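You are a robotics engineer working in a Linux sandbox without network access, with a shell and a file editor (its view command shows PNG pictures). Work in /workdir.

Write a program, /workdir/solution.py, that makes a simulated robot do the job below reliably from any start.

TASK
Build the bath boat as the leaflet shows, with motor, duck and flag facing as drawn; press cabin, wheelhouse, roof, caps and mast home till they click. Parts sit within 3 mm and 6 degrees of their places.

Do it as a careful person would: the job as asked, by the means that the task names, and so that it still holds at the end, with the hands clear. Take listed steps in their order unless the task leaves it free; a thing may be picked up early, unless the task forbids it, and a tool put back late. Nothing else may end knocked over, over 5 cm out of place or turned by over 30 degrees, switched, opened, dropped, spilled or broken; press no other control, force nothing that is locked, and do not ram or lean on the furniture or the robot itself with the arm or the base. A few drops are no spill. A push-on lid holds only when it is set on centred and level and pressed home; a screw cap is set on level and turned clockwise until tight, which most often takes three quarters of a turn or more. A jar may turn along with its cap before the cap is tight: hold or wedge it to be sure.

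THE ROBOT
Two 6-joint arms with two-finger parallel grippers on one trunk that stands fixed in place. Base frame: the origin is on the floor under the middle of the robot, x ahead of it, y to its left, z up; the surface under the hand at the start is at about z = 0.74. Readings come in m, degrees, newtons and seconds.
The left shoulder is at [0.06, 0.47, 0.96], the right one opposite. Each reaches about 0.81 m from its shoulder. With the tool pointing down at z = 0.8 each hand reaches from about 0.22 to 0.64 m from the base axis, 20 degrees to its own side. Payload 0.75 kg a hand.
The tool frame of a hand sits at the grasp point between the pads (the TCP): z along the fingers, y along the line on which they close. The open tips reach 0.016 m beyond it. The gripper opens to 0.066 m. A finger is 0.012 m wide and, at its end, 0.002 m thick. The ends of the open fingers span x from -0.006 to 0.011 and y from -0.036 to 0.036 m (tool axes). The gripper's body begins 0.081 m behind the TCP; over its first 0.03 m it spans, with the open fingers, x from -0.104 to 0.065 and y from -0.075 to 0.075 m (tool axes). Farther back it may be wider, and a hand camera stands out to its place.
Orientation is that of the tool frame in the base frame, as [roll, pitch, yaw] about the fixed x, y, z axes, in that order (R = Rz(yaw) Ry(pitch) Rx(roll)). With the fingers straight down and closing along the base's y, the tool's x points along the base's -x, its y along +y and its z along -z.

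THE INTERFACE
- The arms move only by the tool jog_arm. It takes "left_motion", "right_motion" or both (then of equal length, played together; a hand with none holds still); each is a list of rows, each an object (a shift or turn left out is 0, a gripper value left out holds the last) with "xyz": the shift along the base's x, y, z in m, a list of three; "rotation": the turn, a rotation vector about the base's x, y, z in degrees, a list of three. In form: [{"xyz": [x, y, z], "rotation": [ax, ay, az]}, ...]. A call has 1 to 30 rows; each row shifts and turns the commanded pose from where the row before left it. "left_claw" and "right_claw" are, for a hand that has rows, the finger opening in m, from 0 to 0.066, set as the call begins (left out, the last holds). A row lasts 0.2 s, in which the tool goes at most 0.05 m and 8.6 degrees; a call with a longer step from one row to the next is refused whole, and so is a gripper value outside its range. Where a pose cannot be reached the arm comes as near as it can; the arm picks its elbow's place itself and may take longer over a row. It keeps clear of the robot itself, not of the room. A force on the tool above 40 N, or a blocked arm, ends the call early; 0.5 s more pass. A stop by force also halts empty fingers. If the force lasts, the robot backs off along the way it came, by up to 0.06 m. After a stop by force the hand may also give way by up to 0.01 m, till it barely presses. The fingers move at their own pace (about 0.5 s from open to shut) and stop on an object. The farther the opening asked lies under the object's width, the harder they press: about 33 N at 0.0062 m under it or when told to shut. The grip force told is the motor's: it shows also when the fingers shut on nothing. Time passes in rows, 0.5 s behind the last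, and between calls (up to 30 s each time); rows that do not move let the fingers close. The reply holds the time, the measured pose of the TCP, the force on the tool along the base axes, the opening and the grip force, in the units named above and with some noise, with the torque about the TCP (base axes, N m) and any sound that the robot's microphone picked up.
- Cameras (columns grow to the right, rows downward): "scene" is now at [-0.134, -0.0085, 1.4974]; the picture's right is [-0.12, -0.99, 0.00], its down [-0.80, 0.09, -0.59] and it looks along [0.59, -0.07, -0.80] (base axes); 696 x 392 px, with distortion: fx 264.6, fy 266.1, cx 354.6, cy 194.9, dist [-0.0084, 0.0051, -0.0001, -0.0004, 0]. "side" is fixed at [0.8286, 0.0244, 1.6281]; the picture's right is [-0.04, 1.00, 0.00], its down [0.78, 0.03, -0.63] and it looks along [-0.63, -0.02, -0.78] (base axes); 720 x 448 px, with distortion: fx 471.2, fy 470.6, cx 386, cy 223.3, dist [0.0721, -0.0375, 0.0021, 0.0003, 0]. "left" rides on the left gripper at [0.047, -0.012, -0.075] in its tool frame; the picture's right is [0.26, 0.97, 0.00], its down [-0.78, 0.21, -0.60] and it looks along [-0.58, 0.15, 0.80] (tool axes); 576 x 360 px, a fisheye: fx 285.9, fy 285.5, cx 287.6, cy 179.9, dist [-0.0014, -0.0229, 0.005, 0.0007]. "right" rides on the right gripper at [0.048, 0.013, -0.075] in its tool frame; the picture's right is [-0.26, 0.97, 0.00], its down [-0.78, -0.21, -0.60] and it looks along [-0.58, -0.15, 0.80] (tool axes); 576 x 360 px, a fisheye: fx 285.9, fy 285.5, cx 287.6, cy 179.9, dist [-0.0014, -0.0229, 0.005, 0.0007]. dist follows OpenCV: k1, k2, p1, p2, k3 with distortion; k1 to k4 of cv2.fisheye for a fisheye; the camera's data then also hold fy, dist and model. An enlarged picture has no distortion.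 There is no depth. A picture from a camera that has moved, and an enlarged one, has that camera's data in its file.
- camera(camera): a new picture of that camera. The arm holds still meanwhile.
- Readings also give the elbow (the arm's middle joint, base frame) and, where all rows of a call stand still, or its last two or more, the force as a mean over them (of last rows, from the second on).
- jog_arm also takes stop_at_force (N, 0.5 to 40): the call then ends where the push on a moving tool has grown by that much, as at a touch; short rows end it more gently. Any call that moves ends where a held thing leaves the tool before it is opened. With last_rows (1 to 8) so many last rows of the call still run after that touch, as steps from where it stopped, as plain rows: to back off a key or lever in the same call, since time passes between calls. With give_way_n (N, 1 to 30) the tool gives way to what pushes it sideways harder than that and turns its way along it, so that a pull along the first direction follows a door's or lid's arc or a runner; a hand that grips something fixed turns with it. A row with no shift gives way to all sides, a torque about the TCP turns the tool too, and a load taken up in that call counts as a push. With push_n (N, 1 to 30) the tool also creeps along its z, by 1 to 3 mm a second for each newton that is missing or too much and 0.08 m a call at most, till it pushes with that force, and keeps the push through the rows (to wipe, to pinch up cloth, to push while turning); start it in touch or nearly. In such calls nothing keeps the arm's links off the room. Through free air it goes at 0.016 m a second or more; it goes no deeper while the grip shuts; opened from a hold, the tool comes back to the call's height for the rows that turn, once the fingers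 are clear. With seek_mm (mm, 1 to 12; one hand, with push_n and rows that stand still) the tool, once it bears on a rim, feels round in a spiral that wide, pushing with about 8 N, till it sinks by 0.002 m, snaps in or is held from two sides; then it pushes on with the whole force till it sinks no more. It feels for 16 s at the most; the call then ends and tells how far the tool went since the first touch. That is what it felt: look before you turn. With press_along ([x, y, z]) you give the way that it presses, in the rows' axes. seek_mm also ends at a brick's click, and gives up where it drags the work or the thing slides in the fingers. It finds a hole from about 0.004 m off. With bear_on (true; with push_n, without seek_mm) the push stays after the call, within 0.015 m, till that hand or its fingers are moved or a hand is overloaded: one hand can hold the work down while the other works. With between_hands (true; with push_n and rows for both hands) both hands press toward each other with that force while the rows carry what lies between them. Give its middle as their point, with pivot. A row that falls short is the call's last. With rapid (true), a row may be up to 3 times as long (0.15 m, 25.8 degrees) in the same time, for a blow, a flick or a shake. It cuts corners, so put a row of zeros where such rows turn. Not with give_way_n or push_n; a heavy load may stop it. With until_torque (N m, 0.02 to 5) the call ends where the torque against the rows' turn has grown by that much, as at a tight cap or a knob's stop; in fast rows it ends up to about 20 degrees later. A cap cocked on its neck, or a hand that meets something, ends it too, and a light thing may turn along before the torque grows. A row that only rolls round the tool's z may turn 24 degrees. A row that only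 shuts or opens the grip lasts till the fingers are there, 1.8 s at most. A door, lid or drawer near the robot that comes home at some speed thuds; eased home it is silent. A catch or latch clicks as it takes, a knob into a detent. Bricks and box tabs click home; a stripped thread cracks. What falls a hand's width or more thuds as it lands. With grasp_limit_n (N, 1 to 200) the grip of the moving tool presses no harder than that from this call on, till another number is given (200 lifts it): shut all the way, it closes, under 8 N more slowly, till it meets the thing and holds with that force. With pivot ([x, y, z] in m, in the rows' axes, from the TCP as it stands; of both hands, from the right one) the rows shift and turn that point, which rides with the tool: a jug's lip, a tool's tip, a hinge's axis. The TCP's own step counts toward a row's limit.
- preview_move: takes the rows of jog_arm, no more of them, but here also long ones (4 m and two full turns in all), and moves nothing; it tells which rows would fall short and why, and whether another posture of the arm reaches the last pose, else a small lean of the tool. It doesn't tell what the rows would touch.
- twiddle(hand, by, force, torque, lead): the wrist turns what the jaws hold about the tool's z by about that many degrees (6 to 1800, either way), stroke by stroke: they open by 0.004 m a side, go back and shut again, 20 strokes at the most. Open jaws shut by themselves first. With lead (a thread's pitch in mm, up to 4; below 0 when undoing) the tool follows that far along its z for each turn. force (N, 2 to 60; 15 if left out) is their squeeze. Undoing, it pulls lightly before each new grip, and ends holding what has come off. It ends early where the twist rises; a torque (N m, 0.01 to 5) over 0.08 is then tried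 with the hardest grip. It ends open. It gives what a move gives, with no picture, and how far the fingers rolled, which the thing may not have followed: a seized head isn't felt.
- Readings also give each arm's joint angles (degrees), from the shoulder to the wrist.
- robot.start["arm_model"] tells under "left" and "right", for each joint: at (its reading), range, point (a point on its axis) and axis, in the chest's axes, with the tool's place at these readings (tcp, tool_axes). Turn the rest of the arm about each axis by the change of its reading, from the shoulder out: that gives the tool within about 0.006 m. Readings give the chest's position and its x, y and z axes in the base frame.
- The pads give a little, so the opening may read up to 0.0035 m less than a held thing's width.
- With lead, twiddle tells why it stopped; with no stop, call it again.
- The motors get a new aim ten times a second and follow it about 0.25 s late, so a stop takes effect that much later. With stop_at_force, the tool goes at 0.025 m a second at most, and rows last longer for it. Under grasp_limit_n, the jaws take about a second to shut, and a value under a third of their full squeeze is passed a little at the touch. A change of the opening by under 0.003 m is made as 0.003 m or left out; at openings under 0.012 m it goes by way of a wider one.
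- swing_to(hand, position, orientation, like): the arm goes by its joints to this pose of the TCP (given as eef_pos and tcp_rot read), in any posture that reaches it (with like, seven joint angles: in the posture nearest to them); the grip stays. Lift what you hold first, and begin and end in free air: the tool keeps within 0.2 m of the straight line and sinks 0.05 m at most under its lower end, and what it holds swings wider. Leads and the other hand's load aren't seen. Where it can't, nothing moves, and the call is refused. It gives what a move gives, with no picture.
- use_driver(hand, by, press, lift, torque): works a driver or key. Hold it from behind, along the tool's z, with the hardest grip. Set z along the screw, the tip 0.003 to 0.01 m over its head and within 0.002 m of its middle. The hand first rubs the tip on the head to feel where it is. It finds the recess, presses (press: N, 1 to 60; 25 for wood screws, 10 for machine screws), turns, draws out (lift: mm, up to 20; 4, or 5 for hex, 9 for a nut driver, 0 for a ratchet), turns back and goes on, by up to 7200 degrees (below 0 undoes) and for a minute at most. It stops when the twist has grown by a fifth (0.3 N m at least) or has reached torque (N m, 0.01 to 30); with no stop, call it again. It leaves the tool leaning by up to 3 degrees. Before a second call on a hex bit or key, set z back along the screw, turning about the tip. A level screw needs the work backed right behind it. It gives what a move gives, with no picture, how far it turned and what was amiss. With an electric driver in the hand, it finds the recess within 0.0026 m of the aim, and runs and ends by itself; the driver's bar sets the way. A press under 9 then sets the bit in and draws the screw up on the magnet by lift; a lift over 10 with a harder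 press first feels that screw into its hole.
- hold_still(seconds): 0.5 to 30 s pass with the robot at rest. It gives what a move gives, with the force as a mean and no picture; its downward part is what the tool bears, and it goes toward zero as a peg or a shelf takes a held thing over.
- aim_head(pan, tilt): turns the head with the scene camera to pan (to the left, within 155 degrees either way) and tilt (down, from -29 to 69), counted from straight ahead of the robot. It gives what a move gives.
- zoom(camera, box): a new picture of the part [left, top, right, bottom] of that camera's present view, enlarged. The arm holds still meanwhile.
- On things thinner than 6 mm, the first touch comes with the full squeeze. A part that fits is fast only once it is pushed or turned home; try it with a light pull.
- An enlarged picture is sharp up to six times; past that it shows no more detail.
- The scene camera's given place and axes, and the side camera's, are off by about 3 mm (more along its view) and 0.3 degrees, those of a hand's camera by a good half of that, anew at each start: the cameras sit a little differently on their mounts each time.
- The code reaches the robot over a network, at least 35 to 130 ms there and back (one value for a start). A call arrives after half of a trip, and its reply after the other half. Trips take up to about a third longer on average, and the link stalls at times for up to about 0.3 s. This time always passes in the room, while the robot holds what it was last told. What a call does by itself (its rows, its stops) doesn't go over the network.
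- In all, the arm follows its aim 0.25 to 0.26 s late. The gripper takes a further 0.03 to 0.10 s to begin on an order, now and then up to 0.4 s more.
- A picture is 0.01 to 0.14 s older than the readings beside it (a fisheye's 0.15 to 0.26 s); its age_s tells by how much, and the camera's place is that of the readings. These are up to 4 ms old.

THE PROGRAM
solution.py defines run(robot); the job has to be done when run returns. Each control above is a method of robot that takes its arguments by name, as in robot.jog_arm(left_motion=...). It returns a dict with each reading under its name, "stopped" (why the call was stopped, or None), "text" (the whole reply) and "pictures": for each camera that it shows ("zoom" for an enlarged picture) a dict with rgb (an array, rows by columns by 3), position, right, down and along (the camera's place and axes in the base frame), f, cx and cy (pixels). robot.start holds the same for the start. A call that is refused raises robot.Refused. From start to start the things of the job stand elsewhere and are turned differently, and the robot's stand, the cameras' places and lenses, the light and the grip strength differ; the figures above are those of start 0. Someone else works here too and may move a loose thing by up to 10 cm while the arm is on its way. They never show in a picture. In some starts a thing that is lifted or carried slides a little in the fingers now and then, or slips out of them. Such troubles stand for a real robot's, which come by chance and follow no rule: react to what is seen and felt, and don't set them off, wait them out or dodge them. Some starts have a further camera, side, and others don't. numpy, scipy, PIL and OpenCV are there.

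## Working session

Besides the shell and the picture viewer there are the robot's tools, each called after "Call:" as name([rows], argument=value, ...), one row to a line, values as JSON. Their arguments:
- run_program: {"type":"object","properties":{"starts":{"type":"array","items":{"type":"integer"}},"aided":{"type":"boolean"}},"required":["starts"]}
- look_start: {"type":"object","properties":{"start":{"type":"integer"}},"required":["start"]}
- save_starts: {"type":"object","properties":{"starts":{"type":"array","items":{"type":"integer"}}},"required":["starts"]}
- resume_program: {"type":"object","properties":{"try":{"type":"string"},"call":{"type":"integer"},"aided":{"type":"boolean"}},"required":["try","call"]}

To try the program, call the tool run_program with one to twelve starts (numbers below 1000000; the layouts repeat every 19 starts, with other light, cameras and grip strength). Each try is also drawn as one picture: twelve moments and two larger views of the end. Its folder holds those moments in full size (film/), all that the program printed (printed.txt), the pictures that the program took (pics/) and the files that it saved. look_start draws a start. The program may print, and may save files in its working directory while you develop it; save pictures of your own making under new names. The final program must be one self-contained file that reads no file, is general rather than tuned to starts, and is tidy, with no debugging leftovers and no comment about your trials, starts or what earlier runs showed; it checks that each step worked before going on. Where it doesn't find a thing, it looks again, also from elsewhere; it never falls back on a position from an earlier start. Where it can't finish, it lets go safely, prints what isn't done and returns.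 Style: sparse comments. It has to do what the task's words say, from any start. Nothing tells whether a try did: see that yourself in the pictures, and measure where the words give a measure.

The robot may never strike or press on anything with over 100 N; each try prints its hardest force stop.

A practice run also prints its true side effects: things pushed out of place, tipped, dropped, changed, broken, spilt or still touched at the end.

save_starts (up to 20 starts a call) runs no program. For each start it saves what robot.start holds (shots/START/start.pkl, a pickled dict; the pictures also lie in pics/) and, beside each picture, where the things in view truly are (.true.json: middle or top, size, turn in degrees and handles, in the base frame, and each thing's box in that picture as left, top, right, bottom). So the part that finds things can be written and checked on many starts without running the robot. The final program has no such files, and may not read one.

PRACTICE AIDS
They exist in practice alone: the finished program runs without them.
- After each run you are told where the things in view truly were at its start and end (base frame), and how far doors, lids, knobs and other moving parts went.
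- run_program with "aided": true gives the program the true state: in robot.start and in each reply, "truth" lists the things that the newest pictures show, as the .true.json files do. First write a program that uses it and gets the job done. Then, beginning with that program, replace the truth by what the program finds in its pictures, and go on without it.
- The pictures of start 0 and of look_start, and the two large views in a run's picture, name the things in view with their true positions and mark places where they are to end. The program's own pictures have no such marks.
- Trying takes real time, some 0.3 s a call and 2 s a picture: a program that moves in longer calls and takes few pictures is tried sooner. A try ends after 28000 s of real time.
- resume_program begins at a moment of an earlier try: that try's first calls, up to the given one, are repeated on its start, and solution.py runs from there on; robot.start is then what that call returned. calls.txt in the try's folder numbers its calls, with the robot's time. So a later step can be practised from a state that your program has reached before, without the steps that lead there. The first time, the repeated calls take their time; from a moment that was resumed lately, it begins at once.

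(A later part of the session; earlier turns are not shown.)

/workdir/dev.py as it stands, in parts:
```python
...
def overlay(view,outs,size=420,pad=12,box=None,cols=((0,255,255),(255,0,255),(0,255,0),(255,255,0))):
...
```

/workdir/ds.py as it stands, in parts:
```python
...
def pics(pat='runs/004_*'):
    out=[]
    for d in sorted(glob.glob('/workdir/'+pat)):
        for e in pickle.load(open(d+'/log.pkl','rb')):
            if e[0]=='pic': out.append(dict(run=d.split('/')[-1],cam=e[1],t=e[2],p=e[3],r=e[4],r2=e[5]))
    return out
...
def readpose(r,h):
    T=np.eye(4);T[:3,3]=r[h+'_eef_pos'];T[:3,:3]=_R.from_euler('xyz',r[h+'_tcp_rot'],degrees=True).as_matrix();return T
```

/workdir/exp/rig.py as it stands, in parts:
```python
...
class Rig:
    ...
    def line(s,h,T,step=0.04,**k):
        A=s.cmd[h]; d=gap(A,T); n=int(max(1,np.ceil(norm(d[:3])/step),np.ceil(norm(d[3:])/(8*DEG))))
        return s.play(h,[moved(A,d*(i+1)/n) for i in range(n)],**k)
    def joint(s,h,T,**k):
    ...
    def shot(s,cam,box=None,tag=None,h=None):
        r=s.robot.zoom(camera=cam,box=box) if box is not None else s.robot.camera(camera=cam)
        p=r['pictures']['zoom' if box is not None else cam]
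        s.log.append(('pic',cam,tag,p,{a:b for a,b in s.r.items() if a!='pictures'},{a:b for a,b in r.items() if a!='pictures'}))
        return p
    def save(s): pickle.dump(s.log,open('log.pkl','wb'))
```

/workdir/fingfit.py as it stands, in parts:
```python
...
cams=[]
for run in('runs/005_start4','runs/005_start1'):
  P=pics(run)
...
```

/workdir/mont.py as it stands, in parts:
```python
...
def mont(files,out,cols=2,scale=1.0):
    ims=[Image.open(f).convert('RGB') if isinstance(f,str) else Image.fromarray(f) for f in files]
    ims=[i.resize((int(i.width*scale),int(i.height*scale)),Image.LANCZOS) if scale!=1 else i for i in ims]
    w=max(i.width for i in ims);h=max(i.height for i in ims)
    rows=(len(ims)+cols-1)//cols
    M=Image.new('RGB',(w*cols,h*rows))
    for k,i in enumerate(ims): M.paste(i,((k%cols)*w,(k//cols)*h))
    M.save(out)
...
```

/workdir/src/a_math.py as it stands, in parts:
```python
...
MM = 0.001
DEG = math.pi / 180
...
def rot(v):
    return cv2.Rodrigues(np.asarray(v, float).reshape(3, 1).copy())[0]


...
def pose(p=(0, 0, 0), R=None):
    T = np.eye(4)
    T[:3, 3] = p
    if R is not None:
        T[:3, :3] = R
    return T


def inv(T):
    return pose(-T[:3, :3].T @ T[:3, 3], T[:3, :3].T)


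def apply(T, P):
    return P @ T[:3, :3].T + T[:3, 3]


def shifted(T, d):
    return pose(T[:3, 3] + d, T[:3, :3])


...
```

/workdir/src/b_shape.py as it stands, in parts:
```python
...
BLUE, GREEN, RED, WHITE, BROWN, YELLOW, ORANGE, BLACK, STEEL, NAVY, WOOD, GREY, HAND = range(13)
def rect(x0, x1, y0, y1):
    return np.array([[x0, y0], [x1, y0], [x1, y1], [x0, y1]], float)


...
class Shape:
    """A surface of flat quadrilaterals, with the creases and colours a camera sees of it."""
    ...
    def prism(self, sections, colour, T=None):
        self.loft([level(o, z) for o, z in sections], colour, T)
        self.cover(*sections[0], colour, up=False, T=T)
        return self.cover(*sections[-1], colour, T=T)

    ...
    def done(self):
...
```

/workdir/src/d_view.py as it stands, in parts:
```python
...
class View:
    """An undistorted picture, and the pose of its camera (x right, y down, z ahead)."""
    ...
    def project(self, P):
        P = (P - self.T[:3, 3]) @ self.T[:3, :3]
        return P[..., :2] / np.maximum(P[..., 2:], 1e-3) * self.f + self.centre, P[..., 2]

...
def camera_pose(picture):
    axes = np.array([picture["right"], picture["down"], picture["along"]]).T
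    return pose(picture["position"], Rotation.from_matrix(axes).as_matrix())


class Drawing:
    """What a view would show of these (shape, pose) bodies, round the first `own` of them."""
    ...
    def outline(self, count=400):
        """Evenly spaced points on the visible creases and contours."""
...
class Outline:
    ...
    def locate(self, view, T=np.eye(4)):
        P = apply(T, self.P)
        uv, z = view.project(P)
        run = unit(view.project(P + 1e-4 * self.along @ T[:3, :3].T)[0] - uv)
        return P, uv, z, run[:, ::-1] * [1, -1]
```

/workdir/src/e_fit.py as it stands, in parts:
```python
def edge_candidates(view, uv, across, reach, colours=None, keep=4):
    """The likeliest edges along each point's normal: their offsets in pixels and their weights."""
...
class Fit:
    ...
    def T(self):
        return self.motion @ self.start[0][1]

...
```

View /tmp/a.png

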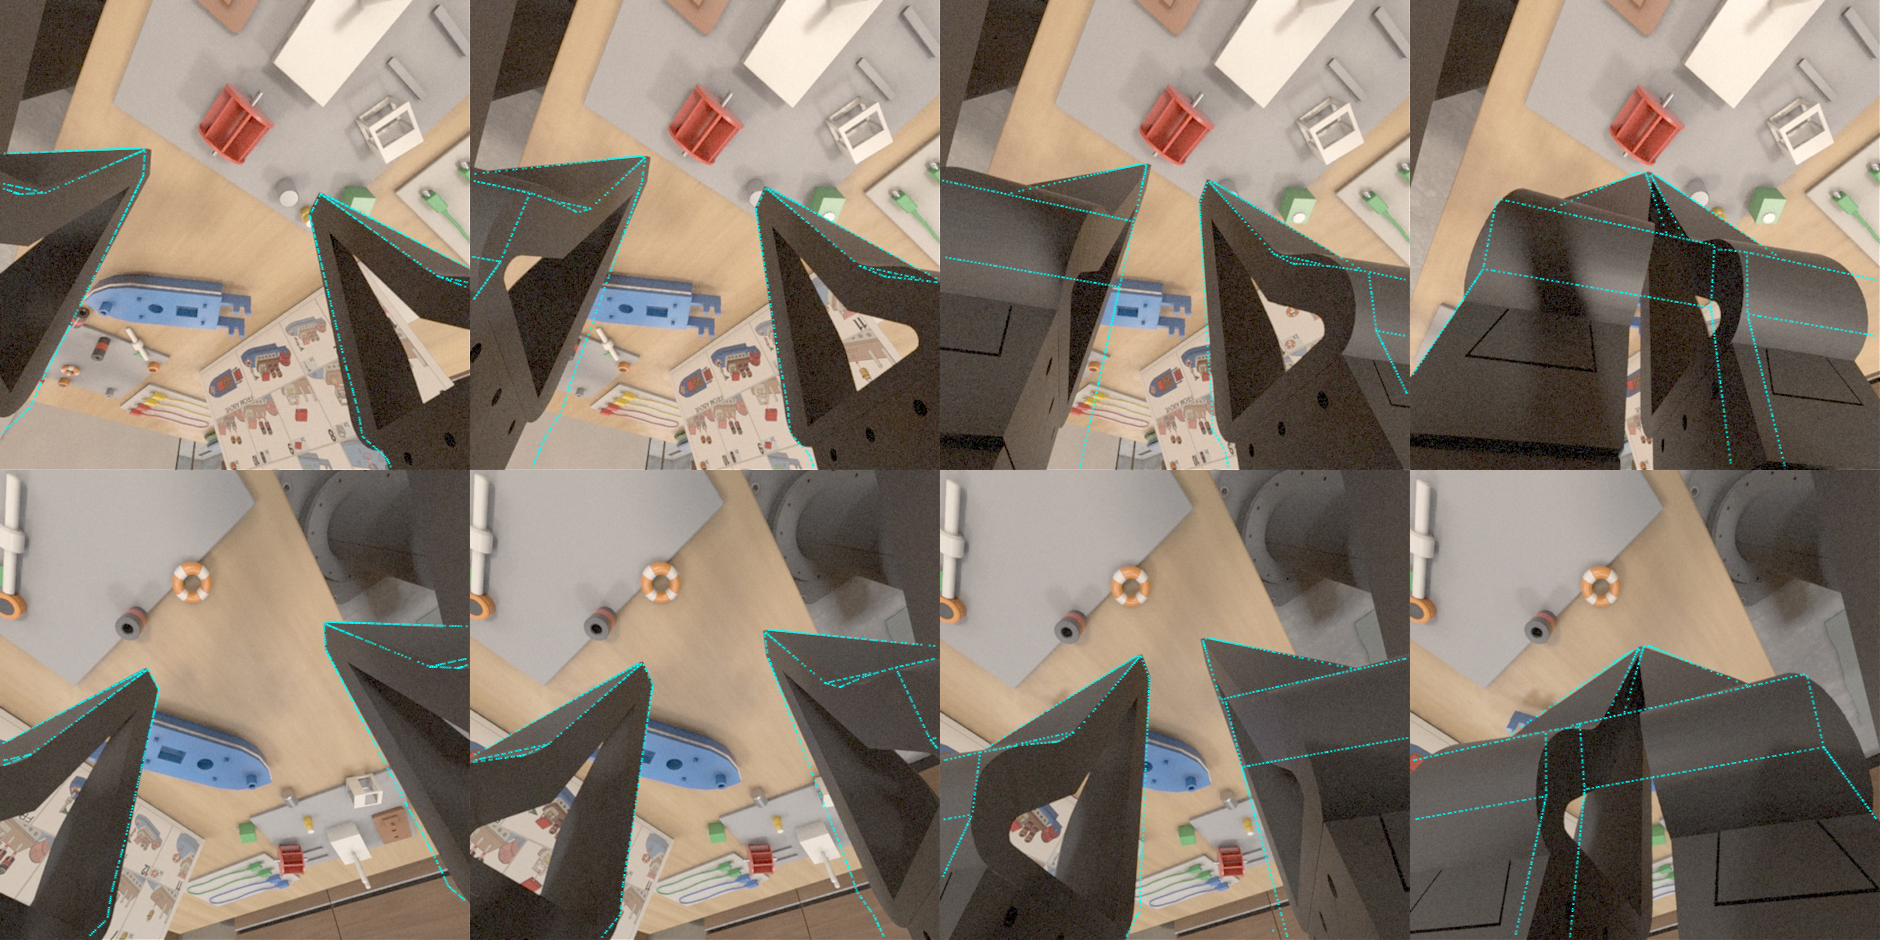

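```bash
cd /workdir; export OMP_NUM_THREADS=1 OPENBLAS_NUM_THREADS=1; cat > t.py <<'E'
from dev import *
from ds import *
from scipy.optimize import least_squares
# distal finger silhouettes: straight-edge model fitted to the dark mask boundary
data=[]
for run in('runs/005_start4','runs/005_start1'):
  P=pics(run)
  for h in('left','right'):
    F=[p for p in P if isinstance(p['t'],tuple) and p['t'][0]=='fingers' and p['cam']==h]
    M=inv(readpose(F[0]['r'],h))@camera_pose(F[0]['p'])
    data.append([(View(p['p'],M),p['r'][h+'_width']) for p in F[:3]]);print([w for _,w in data[-1]],M[:3,3]*1000)
names=['g','splay','a0','a1','b0','b1','t0','t1'];x0=np.array([0.3,1,-2,-13.4,8,21.4,2,19.])
def shape(x,sg):
    g,sp,a0,a1,b0,b1,t0,t1=x
    return Shape().prism([(rect(a1,b1,*sorted((sg*(g+sp),sg*t1))),-41),(rect(a0,b0,*sorted((sg*g,sg*(g+t0)))),16)],HAND)
X=np.r_[x0,np.zeros(24)];sig=np.r_[[1,2,1,2,2,2,.5,3],np.tile([2,2,2,.17,.17,.17],4)]
def mot(X,c,C): d=X[8+6*c:14+6*c];return pose(C+d[:3]*MM,rot(d[3:]*DEG))@pose(-C)
for reach in(16,12,10,8,6,4,3,3):
    S=[shape(X[:8],sg).done() for sg in(1,-1)];obs=[];ims=[]
    for c,F in enumerate(data):
        for v,w in F:
            C=v.T[:3,3];B=[(s,mot(X,c,C)@pose([0,sg*w/2,0])) for s,sg in zip(S,(1,-1))]
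            o=Drawing(v,B,2).outline(600);P,uv,z,ac=o.locate(v)
            off,wt=edge_candidates(v,uv,ac,reach,o.colours);k=(wt*np.exp(-.5*(off/reach)**2)).argmax(1);i=np.arange(len(k));off,wt=off[i,k],wt[i,k]
            ok=(wt>.4)&(o.colours.min(1)<0)&(P[:,2]>-.025)
            e=np.array([S[b].edges[e_] for b,e_ in zip(o.body,o.edge)])
            obs.append((c,v,w,o.body[ok],e[ok],o.t[ok],(uv+ac*off[:,None])[ok],ac[ok]))
            if w>.04 or c==0: ims.append(overlay(View(dict(rgb=((v.rgb/255.)**.5*255).astype(np.uint8),f=v.f,cx=v.centre[0]+.5,cy=v.centre[1]+.5),v.T),[uv[ok]],460,box=(110,120,470,480)))
    def res(X):
        pts=np.array([np.array(shape(X[:8],sg).corners,float).reshape(-1,3)[s.firsts]*MM for s,sg in zip(S,(1,-1))]);out=[]
        for c,v,w,b,e,t,uv,ac in obs:
            P=pts[b,e[:,0]]*(1-t)[:,None]+pts[b,e[:,1]]*t[:,None]+np.outer(1-2*b,[0,w/2,0])
            out.append(((v.project(apply(mot(X,c,v.T[:3,3]),P))[0]-uv)*ac).sum(1))
        return np.r_[np.concatenate(out),(X-np.r_[x0,np.zeros(24)])/sig*2]
    o=least_squares(res,X,loss='cauchy',f_scale=reach/3);X=o.x
print(dict(zip(names,X.round(2))),X[8:].reshape(4,6),np.median(np.abs(o.fun)))
mont(ims[:8],'/tmp/a.png',4)
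E
python t.py
```

```text
[0.0661, 0.0448, 0.022] [ 46.77 -13.49 -75.87]
[0.0661, 0.0448, 0.022] [ 46.5   12.69 -76.28]
[0.0659, 0.045, 0.022] [ 46.96 -13.21 -75.95]
[0.0659, 0.045, 0.022] [ 46.8   12.4  -76.16]
{'g': np.float64(0.04), 'splay': np.float64(5.49), 'a0': np.float64(-1.17), 'a1': np.float64(-21.21), 'b0': np.float64(8.85), 'b1': np.float64(20.18), 't0': np.float64(1.53), 't1': np.float64(27.0)} [[-0.4  -0.86  2.33  0.01 -0.04  0.21]
 [ 0.68 -0.11 -0.47  0.03  0.21 -0.06]
 [ 2.51 -0.86 -3.24  0.05  0.06  0.1 ]
 [ 0.34  0.95 -3.59 -0.02 -0.24 -0.19]] 0.10694904261121935
```

View /tmp/a.png

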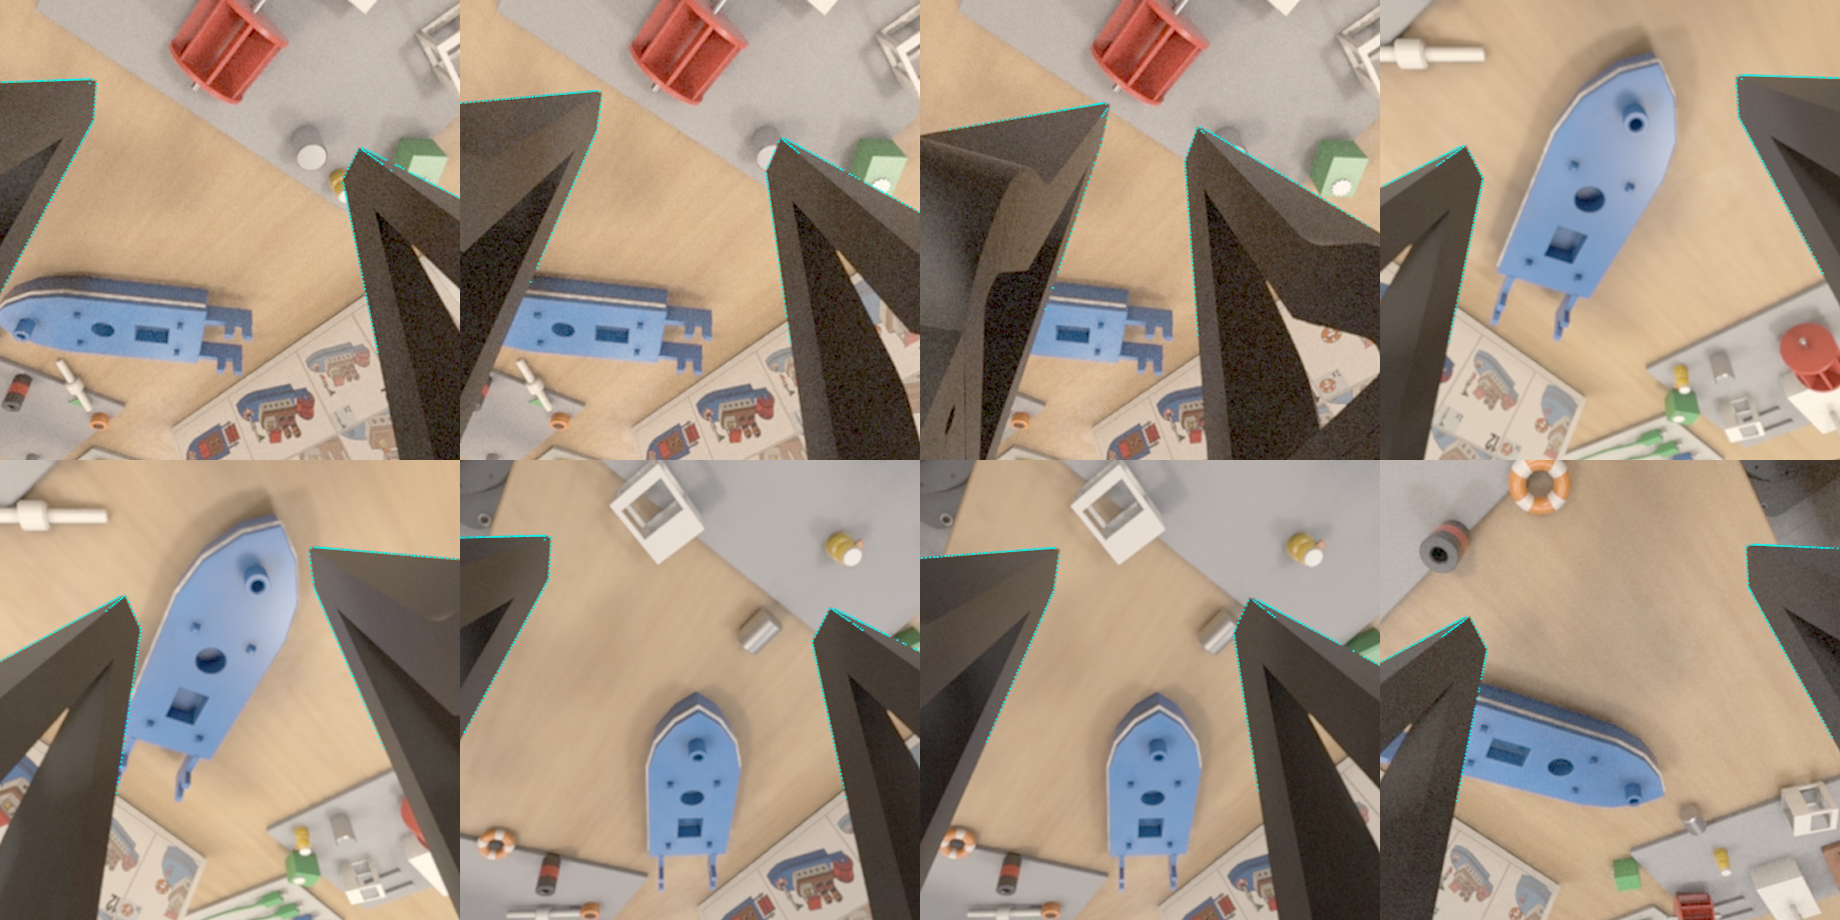

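```bash
cd /workdir; cat > exp/survey.py <<'E'
def run(robot):
    g=Rig(robot)
    try: main(g,robot)
    finally: g.save()
def main(g,robot):
    down=np.diag([-1.,1,-1])
    park={'left':pose([0.25,0.46,1.08],down),'right':pose([0.25,-0.46,1.08],down)}
    for h in park:
        g.line(h,shifted(g.cmd[h],[0,0,max(0,1.05-g.cmd[h][2,3])])); g.joint(h,park[h])
    robot.aim_head(pan=0,tilt=52)
    p=g.shot('scene',None,'whole')
    try: g.shot('side',None,'side')
    except Exception as e: pass
    C=np.array([p['right'],p['down'],p['along']])
    def box(pts):
        v=(np.array(pts)-p['position'])@C.T;uv=v[:,:2]/v[:,2:]*p['f']+[p['cx'],p['cy']]
        return uv.min(0),uv.max(0)
    H,W=p['rgb'].shape[:2];w,h=W//6,H//6
    lo,hi=box([[x,y,z] for x in(0.18,0.72) for y in(-.62,.62) for z in(.74,.8)])
    for y in np.linspace(lo[1],hi[1]-h,int(np.ceil((hi[1]-lo[1]-h)/(h-3)))+1):
        for x in np.linspace(max(0,lo[0]),min(W,hi[0])-w,int(np.ceil((min(W,hi[0])-max(0,lo[0])-w)/(w-3)))+1):
            g.shot('scene',[int(x),int(y),int(x)+w,int(y)+h],'tile')
    lo,hi=box([[x,y,z] for x in(0.6,0.75) for y in(-.25,.25) for z in(.74,1.02)])
    g.shot('scene',[int(lo[0]),int(max(0,lo[1])),int(hi[0]),int(hi[1])],'leaflet')
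    for h in park: g.shot(h,[108,0,468,360],'fingers')
E
cat src/a_math.py src/k_kin.py exp/rig.py exp/survey.py > solution.py
```

```text
(no output)
```

Call:
run_program(starts=[0,1,2,3,4,5,6,7,8,9])

```text
start 0: the program ran to its end; ended at 9 s after 22 calls; force stops 0; side effects: none; picture: runs/007_start0/film.png
truly, at the start (base frame, m): toy boat hull middle [0.431, -0.016, 0.763], turned 97.0 degrees; ballast weight middle [0.375, 0.171, 0.763], turned -109.0 degrees; clockwork motor middle [0.302, 0.204, 0.764], turned -26.0 degrees; paddle wheel middle [0.444, 0.457, 0.772], turned 146.0 degrees; upper deck middle [0.228, 0.321, 0.759], turned -91.0 degrees; duck captain middle [0.43, 0.297, 0.761], turned 144.0 degrees; boat funnel middle [0.369, -0.294, 0.766], turned -28.0 degrees; boat funnel middle [0.406, -0.494, 0.751], turned 168.0 degrees; toy life ring middle [0.248, -0.459, 0.753], turned 162.0 degrees; boat cabin middle [0.311, 0.308, 0.776], turned -81.0 degrees; wheelhouse middle [0.428, 0.199, 0.765], turned -44.0 degrees; wheelhouse roof middle [0.273, -0.228, 0.755], turned 166.0 degrees; funnel cap middle [0.417, -0.202, 0.751], turned -83.0 degrees; funnel cap middle [0.464, -0.303, 0.754], turned 78.0 degrees; flag mast middle [0.361, -0.385, 0.754], turned 106.0 degrees; boat parts board middle [0.322, 0.273, 0.747], turned -91.0 degrees
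truly, at the end (base frame, m): toy boat hull middle [0.431, -0.016, 0.763], turned 97.0 degrees; ballast weight middle [0.375, 0.171, 0.763], turned -109.0 degrees; clockwork motor middle [0.302, 0.204, 0.764], turned -26.0 degrees; paddle wheel middle [0.444, 0.457, 0.772], turned 146.0 degrees; upper deck middle [0.228, 0.321, 0.759], turned -91.0 degrees; duck captain middle [0.43, 0.297, 0.761], turned 144.0 degrees; boat funnel middle [0.369, -0.294, 0.766], turned -28.0 degrees; boat funnel middle [0.406, -0.494, 0.751], turned 168.0 degrees; toy life ring middle [0.248, -0.459, 0.753], turned 162.0 degrees; boat cabin middle [0.311, 0.308, 0.776], turned -81.0 degrees; wheelhouse middle [0.428, 0.199, 0.765], turned -44.0 degrees; wheelhouse roof middle [0.273, -0.228, 0.755], turned 166.0 degrees; funnel cap middle [0.417, -0.202, 0.751], turned -83.0 degrees; funnel cap middle [0.464, -0.303, 0.754], turned 78.0 degrees; flag mast middle [0.361, -0.385, 0.754], turned 106.0 degrees; boat trim board middle [0.33, -0.335, 0.752], turned -90.0 degrees

start 1: the program ran to its end; ended at 12 s after 25 calls; force stops 0; side effects: none; picture: runs/007_start1/film.png
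truly, at the start (base frame, m): toy boat hull middle [0.501, -0.048, 0.763], turned 120.0 degrees; ballast weight middle [0.445, 0.139, 0.751], turned 173.0 degrees; clockwork motor middle [0.562, 0.182, 0.752], turned 64.0 degrees; paddle wheel middle [0.53, 0.287, 0.775], turned 56.0 degrees; upper deck middle [0.329, 0.348, 0.759], turned -97.0 degrees; duck captain middle [0.451, 0.22, 0.761], turned 68.0 degrees; boat funnel middle [0.423, -0.225, 0.766], turned -108.0 degrees; boat funnel middle [0.531, -0.359, 0.766], turned 65.0 degrees; toy life ring middle [0.357, -0.217, 0.75], turned -98.0 degrees; boat cabin middle [0.418, 0.338, 0.787], turned -97.0 degrees; wheelhouse middle [0.334, 0.179, 0.765], turned -86.0 degrees; wheelhouse roof middle [0.448, -0.451, 0.755], turned -137.0 degrees; funnel cap middle [0.508, -0.304, 0.754], turned 3.0 degrees; funnel cap middle [0.565, -0.416, 0.752], turned 109.0 degrees; flag mast middle [0.46, -0.339, 0.754], turned 117.0 degrees; boat parts board middle [0.418, 0.293, 0.747], turned -97.0 degrees
truly, at the end (base frame, m): toy boat hull middle [0.501, -0.048, 0.763], turned 120.0 degrees; ballast weight middle [0.445, 0.139, 0.751], turned 173.0 degrees; clockwork motor middle [0.562, 0.182, 0.752], turned 64.0 degrees; paddle wheel middle [0.53, 0.287, 0.775], turned 56.0 degrees; upper deck middle [0.329, 0.348, 0.759], turned -97.0 degrees; duck captain middle [0.451, 0.22, 0.761], turned 68.0 degrees; boat funnel middle [0.423, -0.225, 0.766], turned -108.0 degrees; boat funnel middle [0.531, -0.359, 0.766], turned 65.0 degrees; toy life ring middle [0.357, -0.217, 0.75], turned -98.0 degrees; boat cabin middle [0.418, 0.338, 0.787], turned -97.0 degrees; wheelhouse middle [0.334, 0.179, 0.765], turned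 -86.0 degrees; wheelhouse roof middle [0.448, -0.451, 0.755], turned -137.0 degrees; funnel cap middle [0.508, -0.304, 0.754], turned 3.0 degrees; funnel cap middle [0.565, -0.416, 0.752], turned 109.0 degrees; flag mast middle [0.46, -0.339, 0.754], turned 117.0 degrees; boat trim board middle [0.418, -0.347, 0.752], turned -86.0 degrees

start 2: the program ran to its end; ended at 10 s after 25 calls; force stops 0; side effects: none; picture: runs/007_start2/film.png
truly, at the start (base frame, m): toy boat hull middle [0.435, -0.126, 0.763], turned 162.0 degrees; ballast weight middle [0.464, 0.109, 0.763], turned -50.0 degrees; clockwork motor middle [0.5, 0.354, 0.761], turned 138.0 degrees; paddle wheel middle [0.362, 0.223, 0.775], turned -175.0 degrees; upper deck middle [0.265, 0.265, 0.759], turned -87.0 degrees; duck captain middle [0.414, 0.236, 0.761], turned 103.0 degrees; boat funnel middle [0.469, -0.484, 0.766], turned 63.0 degrees; boat funnel middle [0.441, -0.347, 0.766], turned 78.0 degrees; toy life ring middle [0.313, -0.368, 0.753], turned -164.0 degrees; boat cabin middle [0.341, 0.354, 0.776], turned -93.0 degrees; wheelhouse middle [0.343, 0.134, 0.765], turned 25.0 degrees; wheelhouse roof middle [0.321, -0.305, 0.755], turned -72.0 degrees; funnel cap middle [0.341, -0.451, 0.754], turned -139.0 degrees; funnel cap middle [0.406, -0.401, 0.754], turned 112.0 degrees; flag mast middle [0.413, -0.484, 0.751], turned -24.0 degrees; boat parts board middle [0.363, 0.226, 0.747], turned -87.0 degrees
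truly, at the end (base frame, m): toy boat hull middle [0.435, -0.126, 0.763], turned 162.0 degrees; ballast weight middle [0.464, 0.109, 0.763], turned -50.0 degrees; clockwork motor middle [0.5, 0.354, 0.761], turned 138.0 degrees; paddle wheel middle [0.362, 0.223, 0.775], turned -175.0 degrees; upper deck middle [0.265, 0.265, 0.759], turned -87.0 degrees; duck captain middle [0.414, 0.236, 0.761], turned 103.0 degrees; boat funnel middle [0.469, -0.484, 0.766], turned 63.0 degrees; boat funnel middle [0.441, -0.347, 0.766], turned 78.0 degrees; toy life ring middle [0.313, -0.368, 0.753], turned -164.0 degrees; boat cabin middle [0.341, 0.354, 0.776], turned -93.0 degrees; wheelhouse middle [0.343, 0.134, 0.765], turned 25.0 degrees; wheelhouse roof middle [0.321, -0.305, 0.755], turned -72.0 degrees; funnel cap middle [0.341, -0.451, 0.754], turned -139.0 degrees; funnel cap middle [0.406, -0.401, 0.754], turned 112.0 degrees; flag mast middle [0.413, -0.484, 0.751], turned -24.0 degrees; boat trim board middle [0.364, -0.381, 0.752], turned -93.0 degrees

start 3: the program ran to its end; ended at 9 s after 22 calls; force stops 0; side effects: none; picture: runs/007_start3/film.png
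truly, at the start (base frame, m): toy boat hull middle [0.471, 0.05, 0.763], turned -104.0 degrees; ballast weight middle [0.394, 0.329, 0.763], turned -93.0 degrees; clockwork motor middle [0.461, 0.479, 0.756], turned -90.0 degrees; paddle wheel middle [0.478, 0.307, 0.775], turned -129.0 degrees; upper deck middle [0.285, 0.37, 0.759], turned -90.0 degrees; duck captain middle [0.398, 0.267, 0.761], turned -80.0 degrees; boat funnel middle [0.397, -0.345, 0.766], turned -21.0 degrees; boat funnel middle [0.409, -0.151, 0.758], turned 2.0 degrees; toy life ring middle [0.365, -0.395, 0.753], turned -68.0 degrees; boat cabin middle [0.376, 0.443, 0.776], turned -89.0 degrees; wheelhouse middle [0.32, 0.195, 0.764], turned -90.0 degrees; wheelhouse roof middle [0.481, -0.214, 0.755], turned 126.0 degrees; funnel cap middle [0.321, -0.206, 0.754], turned -12.0 degrees; funnel cap middle [0.436, -0.417, 0.754], turned -89.0 degrees; flag mast middle [0.511, -0.33, 0.76], turned 103.0 degrees; boat trim board middle [0.372, -0.293, 0.752], turned -91.0 degrees
truly, at the end (base frame, m): toy boat hull middle [0.471, 0.05, 0.763], turned -104.0 degrees; ballast weight middle [0.394, 0.329, 0.763], turned -93.0 degrees; clockwork motor middle [0.461, 0.479, 0.756], turned -90.0 degrees; paddle wheel middle [0.478, 0.307, 0.775], turned -129.0 degrees; upper deck middle [0.285, 0.37, 0.759], turned -90.0 degrees; duck captain middle [0.398, 0.267, 0.761], turned -80.0 degrees; boat funnel middle [0.397, -0.345, 0.766], turned -21.0 degrees; boat funnel middle [0.409, -0.151, 0.758], turned 2.0 degrees; toy life ring middle [0.365, -0.395, 0.753], turned -68.0 degrees; boat cabin middle [0.376, 0.443, 0.776], turned -89.0 degrees; wheelhouse middle [0.32, 0.195, 0.764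], turned -90.0 degrees; wheelhouse roof middle [0.481, -0.214, 0.755], turned 126.0 degrees; funnel cap middle [0.321, -0.206, 0.754], turned -12.0 degrees; funnel cap middle [0.436, -0.417, 0.754], turned -89.0 degrees; flag mast middle [0.511, -0.33, 0.76], turned 103.0 degrees; boat parts board middle [0.38, 0.325, 0.747], turned -90.0 degrees

start 4: the program ran to its end; ended at 11 s after 25 calls; force stops 0; side effects: none; picture: runs/007_start4/film.png
truly, at the start (base frame, m): toy boat hull middle [0.423, -0.094, 0.763], turned -150.0 degrees; ballast weight middle [0.427, 0.162, 0.763], turned -115.0 degrees; clockwork motor middle [0.498, 0.199, 0.764], turned 126.0 degrees; paddle wheel middle [0.338, 0.185, 0.775], turned 180.0 degrees; upper deck middle [0.268, 0.293, 0.759], turned -87.0 degrees; duck captain middle [0.473, 0.154, 0.761], turned 3.0 degrees; boat funnel middle [0.323, -0.233, 0.751], turned -179.0 degrees; boat funnel middle [0.384, -0.275, 0.766], turned -170.0 degrees; toy life ring middle [0.369, -0.426, 0.753], turned 175.0 degrees; boat cabin middle [0.358, 0.297, 0.787], turned -87.0 degrees; wheelhouse middle [0.454, 0.268, 0.765], turned -18.0 degrees; wheelhouse roof middle [0.312, -0.501, 0.755], turned 32.0 degrees; funnel cap middle [0.5, -0.299, 0.754], turned -89.0 degrees; funnel cap middle [0.375, -0.488, 0.754], turned -50.0 degrees; flag mast middle [0.433, -0.256, 0.748], turned 53.0 degrees; boat trim board middle [0.38, -0.385, 0.752], turned -90.0 degrees
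truly, at the end (base frame, m): toy boat hull middle [0.423, -0.094, 0.763], turned -150.0 degrees; ballast weight middle [0.427, 0.162, 0.763], turned -115.0 degrees; clockwork motor middle [0.498, 0.199, 0.764], turned 126.0 degrees; paddle wheel middle [0.338, 0.185, 0.775], turned 180.0 degrees; upper deck middle [0.268, 0.293, 0.759], turned -87.0 degrees; duck captain middle [0.473, 0.154, 0.761], turned 3.0 degrees; boat funnel middle [0.323, -0.233, 0.751], turned -179.0 degrees; boat funnel middle [0.384, -0.275, 0.766], turned -170.0 degrees; toy life ring middle [0.369, -0.426, 0.753], turned 175.0 degrees; boat cabin middle [0.358, 0.297, 0.787], turned -87.0 degrees; wheelhouse middle [0.454, 0.268, 0.765], turned -18.0 degrees; wheelhouse roof middle [0.312, -0.501, 0.755], turned 32.0 degrees; funnel cap middle [0.5, -0.299, 0.754], turned -89.0 degrees; funnel cap middle [0.375, -0.488, 0.754], turned -50.0 degrees; flag mast middle [0.433, -0.256, 0.748], turned 53.0 degrees; boat trim board middle [0.38, -0.385, 0.752], turned -90.0 degrees

start 5: the program ran to its end; ended at 10 s after 18 calls; force stops 0; side effects: none; picture: runs/007_start5/film.png
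truly, at the start (base frame, m): toy boat hull middle [0.452, 0.015, 0.763], turned -126.0 degrees; ballast weight middle [0.55, 0.243, 0.763], turned 125.0 degrees; clockwork motor middle [0.515, 0.163, 0.752], turned 169.0 degrees; paddle wheel middle [0.498, 0.392, 0.775], turned -87.0 degrees; upper deck middle [0.329, 0.358, 0.759], turned -87.0 degrees; duck captain middle [0.607, 0.184, 0.749], turned -69.0 degrees; boat funnel middle [0.407, -0.23, 0.766], turned -81.0 degrees; boat funnel middle [0.339, -0.392, 0.766], turned 166.0 degrees; toy life ring middle [0.405, -0.397, 0.753], turned -124.0 degrees; boat cabin middle [0.419, 0.362, 0.787], turned -87.0 degrees; wheelhouse middle [0.352, 0.259, 0.765], turned -21.0 degrees; wheelhouse roof middle [0.347, -0.332, 0.755], turned 116.0 degrees; funnel cap middle [0.524, -0.302, 0.754], turned -164.0 degrees; funnel cap middle [0.466, -0.397, 0.754], turned 42.0 degrees; flag mast middle [0.556, -0.426, 0.748], turned -67.0 degrees; boat parts board middle [0.426, 0.317, 0.747], turned -87.0 degrees
truly, at the end (base frame, m): toy boat hull middle [0.452, 0.015, 0.763], turned -126.0 degrees; ballast weight middle [0.55, 0.243, 0.763], turned 125.0 degrees; clockwork motor middle [0.515, 0.163, 0.752], turned 169.0 degrees; paddle wheel middle [0.498, 0.392, 0.775], turned -87.0 degrees; upper deck middle [0.329, 0.358, 0.759], turned -87.0 degrees; duck captain middle [0.607, 0.184, 0.749], turned -69.0 degrees; boat funnel middle [0.407, -0.23, 0.766], turned -81.0 degrees; boat funnel middle [0.339, -0.392, 0.766], turned 166.0 degrees; toy life ring middle [0.405, -0.397, 0.753], turned -124.0 degrees; boat cabin middle [0.419, 0.362, 0.787], turned -87.0 degrees; wheelhouse middle [0.352, 0.259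, 0.765], turned -21.0 degrees; wheelhouse roof middle [0.347, -0.332, 0.755], turned 116.0 degrees; funnel cap middle [0.524, -0.302, 0.754], turned -164.0 degrees; funnel cap middle [0.466, -0.397, 0.754], turned 42.0 degrees; flag mast middle [0.556, -0.426, 0.748], turned -67.0 degrees; boat parts board middle [0.426, 0.317, 0.747], turned -87.0 degrees

start 6: the program ran to its end; ended at 10 s after 22 calls; force stops 0; side effects: none; picture: runs/007_start6/film.png
truly, at the start (base frame, m): toy boat hull middle [0.406, 0.029, 0.763], turned 105.0 degrees; ballast weight middle [0.462, 0.299, 0.763], turned -173.0 degrees; clockwork motor middle [0.525, 0.245, 0.756], turned 2.0 degrees; paddle wheel middle [0.452, 0.406, 0.775], turned -97.0 degrees; upper deck middle [0.281, 0.4, 0.759], turned -97.0 degrees; duck captain middle [0.354, 0.299, 0.761], turned -156.0 degrees; boat funnel middle [0.377, -0.35, 0.766], turned 126.0 degrees; boat funnel middle [0.296, -0.181, 0.766], turned -175.0 degrees; toy life ring middle [0.432, -0.355, 0.753], turned 101.0 degrees; boat cabin middle [0.37, 0.389, 0.787], turned -97.0 degrees; wheelhouse middle [0.296, 0.277, 0.765], turned -138.0 degrees; wheelhouse roof middle [0.388, -0.179, 0.755], turned 154.0 degrees; funnel cap middle [0.362, -0.408, 0.754], turned -63.0 degrees; funnel cap middle [0.292, -0.374, 0.754], turned -90.0 degrees; flag mast middle [0.49, -0.399, 0.754], turned -100.0 degrees; boat parts board middle [0.37, 0.344, 0.747], turned -97.0 degrees
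truly, at the end (base frame, m): toy boat hull middle [0.406, 0.029, 0.763], turned 105.0 degrees; ballast weight middle [0.462, 0.299, 0.763], turned -173.0 degrees; clockwork motor middle [0.525, 0.245, 0.756], turned 2.0 degrees; paddle wheel middle [0.452, 0.406, 0.775], turned -97.0 degrees; upper deck middle [0.281, 0.4, 0.759], turned -97.0 degrees; duck captain middle [0.354, 0.299, 0.761], turned -156.0 degrees; boat funnel middle [0.377, -0.35, 0.766], turned 126.0 degrees; boat funnel middle [0.296, -0.181, 0.766], turned -175.0 degrees; toy life ring middle [0.432, -0.355, 0.753], turned 101.0 degrees; boat cabin middle [0.37, 0.389, 0.787], turned -97.0 degrees; wheelhouse middle [0.296, 0.277, 0.765], turned -138.0 degrees; wheelhouse roof middle [0.388, -0.179, 0.755], turned 154.0 degrees; funnel cap middle [0.362, -0.408, 0.754], turned -63.0 degrees; funnel cap middle [0.292, -0.374, 0.754], turned -90.0 degrees; flag mast middle [0.49, -0.399, 0.754], turned -100.0 degrees; boat parts board middle [0.37, 0.344, 0.747], turned -97.0 degrees

start 7: the program ran to its end; ended at 9 s after 18 calls; force stops 0; side effects: none; picture: runs/007_start7/film.png
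truly, at the start (base frame, m): toy boat hull middle [0.373, 0.024, 0.763], turned -85.0 degrees; ballast weight middle [0.413, 0.235, 0.763], turned 163.0 degrees; clockwork motor middle [0.259, 0.169, 0.752], turned 165.0 degrees; paddle wheel middle [0.417, 0.379, 0.775], turned 19.0 degrees; upper deck middle [0.217, 0.372, 0.759], turned -94.0 degrees; duck captain middle [0.27, 0.243, 0.761], turned -67.0 degrees; boat funnel middle [0.366, -0.202, 0.766], turned 39.0 degrees; boat funnel middle [0.432, -0.234, 0.766], turned -59.0 degrees; toy life ring middle [0.271, -0.18, 0.753], turned 178.0 degrees; boat cabin middle [0.307, 0.366, 0.787], turned -94.0 degrees; wheelhouse middle [0.321, 0.221, 0.765], turned -106.0 degrees; wheelhouse roof middle [0.335, -0.331, 0.755], turned -122.0 degrees; funnel cap middle [0.423, -0.358, 0.754], turned 18.0 degrees; funnel cap middle [0.411, -0.304, 0.754], turned 172.0 degrees; flag mast middle [0.29, -0.401, 0.746], turned -80.0 degrees; boat parts board middle [0.309, 0.321, 0.747], turned -94.0 degrees
truly, at the end (base frame, m): toy boat hull middle [0.373, 0.024, 0.763], turned -85.0 degrees; ballast weight middle [0.413, 0.235, 0.763], turned 163.0 degrees; clockwork motor middle [0.259, 0.169, 0.752], turned 165.0 degrees; paddle wheel middle [0.417, 0.379, 0.775], turned 19.0 degrees; upper deck middle [0.217, 0.372, 0.759], turned -94.0 degrees; duck captain middle [0.27, 0.243, 0.761], turned -67.0 degrees; boat funnel middle [0.366, -0.202, 0.766], turned 39.0 degrees; boat funnel middle [0.432, -0.234, 0.766], turned -59.0 degrees; toy life ring middle [0.271, -0.18, 0.753], turned 178.0 degrees; boat cabin middle [0.307, 0.366, 0.787], turned -94.0 degrees; wheelhouse middle [0.321, 0.221, 0.765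], turned -106.0 degrees; wheelhouse roof middle [0.335, -0.331, 0.755], turned -122.0 degrees; funnel cap middle [0.423, -0.358, 0.754], turned 18.0 degrees; funnel cap middle [0.411, -0.304, 0.754], turned 172.0 degrees; flag mast middle [0.29, -0.401, 0.746], turned -80.0 degrees; boat parts board middle [0.309, 0.321, 0.747], turned -94.0 degrees

start 8: the program ran to its end; ended at 9 s after 18 calls; force stops 0; side effects: none; picture: runs/007_start8/film.png
truly, at the start (base frame, m): toy boat hull middle [0.415, 0.067, 0.763], turned 110.0 degrees; ballast weight middle [0.408, 0.256, 0.763], turned 33.0 degrees; clockwork motor middle [0.36, 0.215, 0.752], turned 0.0 degrees; paddle wheel middle [0.441, 0.503, 0.771], turned 0.0 degrees; upper deck middle [0.277, 0.415, 0.759], turned -91.0 degrees; duck captain middle [0.495, 0.357, 0.761], turned -56.0 degrees; boat funnel middle [0.397, -0.138, 0.766], turned 114.0 degrees; boat funnel middle [0.443, -0.168, 0.766], turned 158.0 degrees; toy life ring middle [0.51, -0.297, 0.753], turned 71.0 degrees; boat cabin middle [0.408, 0.363, 0.776], turned 104.0 degrees; wheelhouse middle [0.316, 0.311, 0.765], turned -120.0 degrees; wheelhouse roof middle [0.336, -0.104, 0.752], turned -97.0 degrees; funnel cap middle [0.399, -0.369, 0.753], turned 141.0 degrees; funnel cap middle [0.297, -0.305, 0.754], turned -179.0 degrees; flag mast middle [0.322, -0.171, 0.754], turned -80.0 degrees; boat trim board middle [0.378, -0.239, 0.752], turned -91.0 degrees
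truly, at the end (base frame, m): toy boat hull middle [0.415, 0.067, 0.763], turned 110.0 degrees; ballast weight middle [0.408, 0.256, 0.763], turned 33.0 degrees; clockwork motor middle [0.36, 0.215, 0.752], turned 0.0 degrees; paddle wheel middle [0.441, 0.503, 0.771], turned 0.0 degrees; upper deck middle [0.277, 0.415, 0.759], turned -91.0 degrees; duck captain middle [0.495, 0.357, 0.761], turned -56.0 degrees; boat funnel middle [0.397, -0.138, 0.766], turned 114.0 degrees; boat funnel middle [0.443, -0.168, 0.766], turned 158.0 degrees; toy life ring middle [0.51, -0.297, 0.753], turned 71.0 degrees; boat cabin middle [0.408, 0.363, 0.776], turned 104.0 degrees; wheelhouse middle [0.316, 0.311, 0.765], turned -120.0 degrees; wheelhouse roof middle [0.336, -0.104, 0.752], turned -97.0 degrees; funnel cap middle [0.399, -0.369, 0.753], turned 141.0 degrees; funnel cap middle [0.297, -0.305, 0.754], turned -179.0 degrees; flag mast middle [0.322, -0.171, 0.754], turned -80.0 degrees; boat parts board middle [0.371, 0.369, 0.747], turned -91.0 degrees

start 9: the program ran to its end; ended at 10 s after 25 calls; force stops 0; side effects: none; picture: runs/007_start9/film.png
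truly, at the start (base frame, m): toy boat hull middle [0.415, -0.034, 0.763], turned -9.0 degrees; ballast weight middle [0.37, 0.127, 0.763], turned 122.0 degrees; clockwork motor middle [0.524, 0.216, 0.752], turned 81.0 degrees; paddle wheel middle [0.465, 0.289, 0.775], turned -98.0 degrees; upper deck middle [0.266, 0.256, 0.759], turned -86.0 degrees; duck captain middle [0.255, 0.363, 0.749], turned 155.0 degrees; boat funnel middle [0.345, -0.166, 0.758], turned -5.0 degrees; boat funnel middle [0.457, -0.536, 0.751], turned 1.0 degrees; toy life ring middle [0.416, -0.306, 0.753], turned -171.0 degrees; boat cabin middle [0.356, 0.262, 0.787], turned -86.0 degrees; wheelhouse middle [0.319, 0.098, 0.765], turned -149.0 degrees; wheelhouse roof middle [0.386, -0.473, 0.755], turned -52.0 degrees; funnel cap middle [0.47, -0.262, 0.754], turned -40.0 degrees; funnel cap middle [0.334, -0.383, 0.754], turned -7.0 degrees; flag mast middle [0.462, -0.439, 0.754], turned 92.0 degrees; boat parts board middle [0.364, 0.217, 0.747], turned -86.0 degrees
truly, at the end (base frame, m): toy boat hull middle [0.415, -0.034, 0.763], turned -9.0 degrees; ballast weight middle [0.37, 0.127, 0.763], turned 122.0 degrees; clockwork motor middle [0.524, 0.216, 0.752], turned 81.0 degrees; paddle wheel middle [0.465, 0.289, 0.775], turned -98.0 degrees; upper deck middle [0.266, 0.256, 0.759], turned -86.0 degrees; duck captain middle [0.255, 0.363, 0.749], turned 155.0 degrees; boat funnel middle [0.345, -0.166, 0.758], turned -5.0 degrees; boat funnel middle [0.457, -0.536, 0.751], turned 1.0 degrees; toy life ring middle [0.416, -0.306, 0.753], turned -171.0 degrees; boat cabin middle [0.356, 0.262, 0.787], turned -86.0 degrees; wheelhouse middle [0.319, 0.098, 0.765],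 turned -149.0 degrees; wheelhouse roof middle [0.386, -0.473, 0.755], turned -52.0 degrees; funnel cap middle [0.47, -0.262, 0.754], turned -40.0 degrees; funnel cap middle [0.334, -0.383, 0.754], turned -7.0 degrees; flag mast middle [0.462, -0.439, 0.754], turned 92.0 degrees; boat trim board middle [0.38, -0.385, 0.752], turned -90.0 degrees
```

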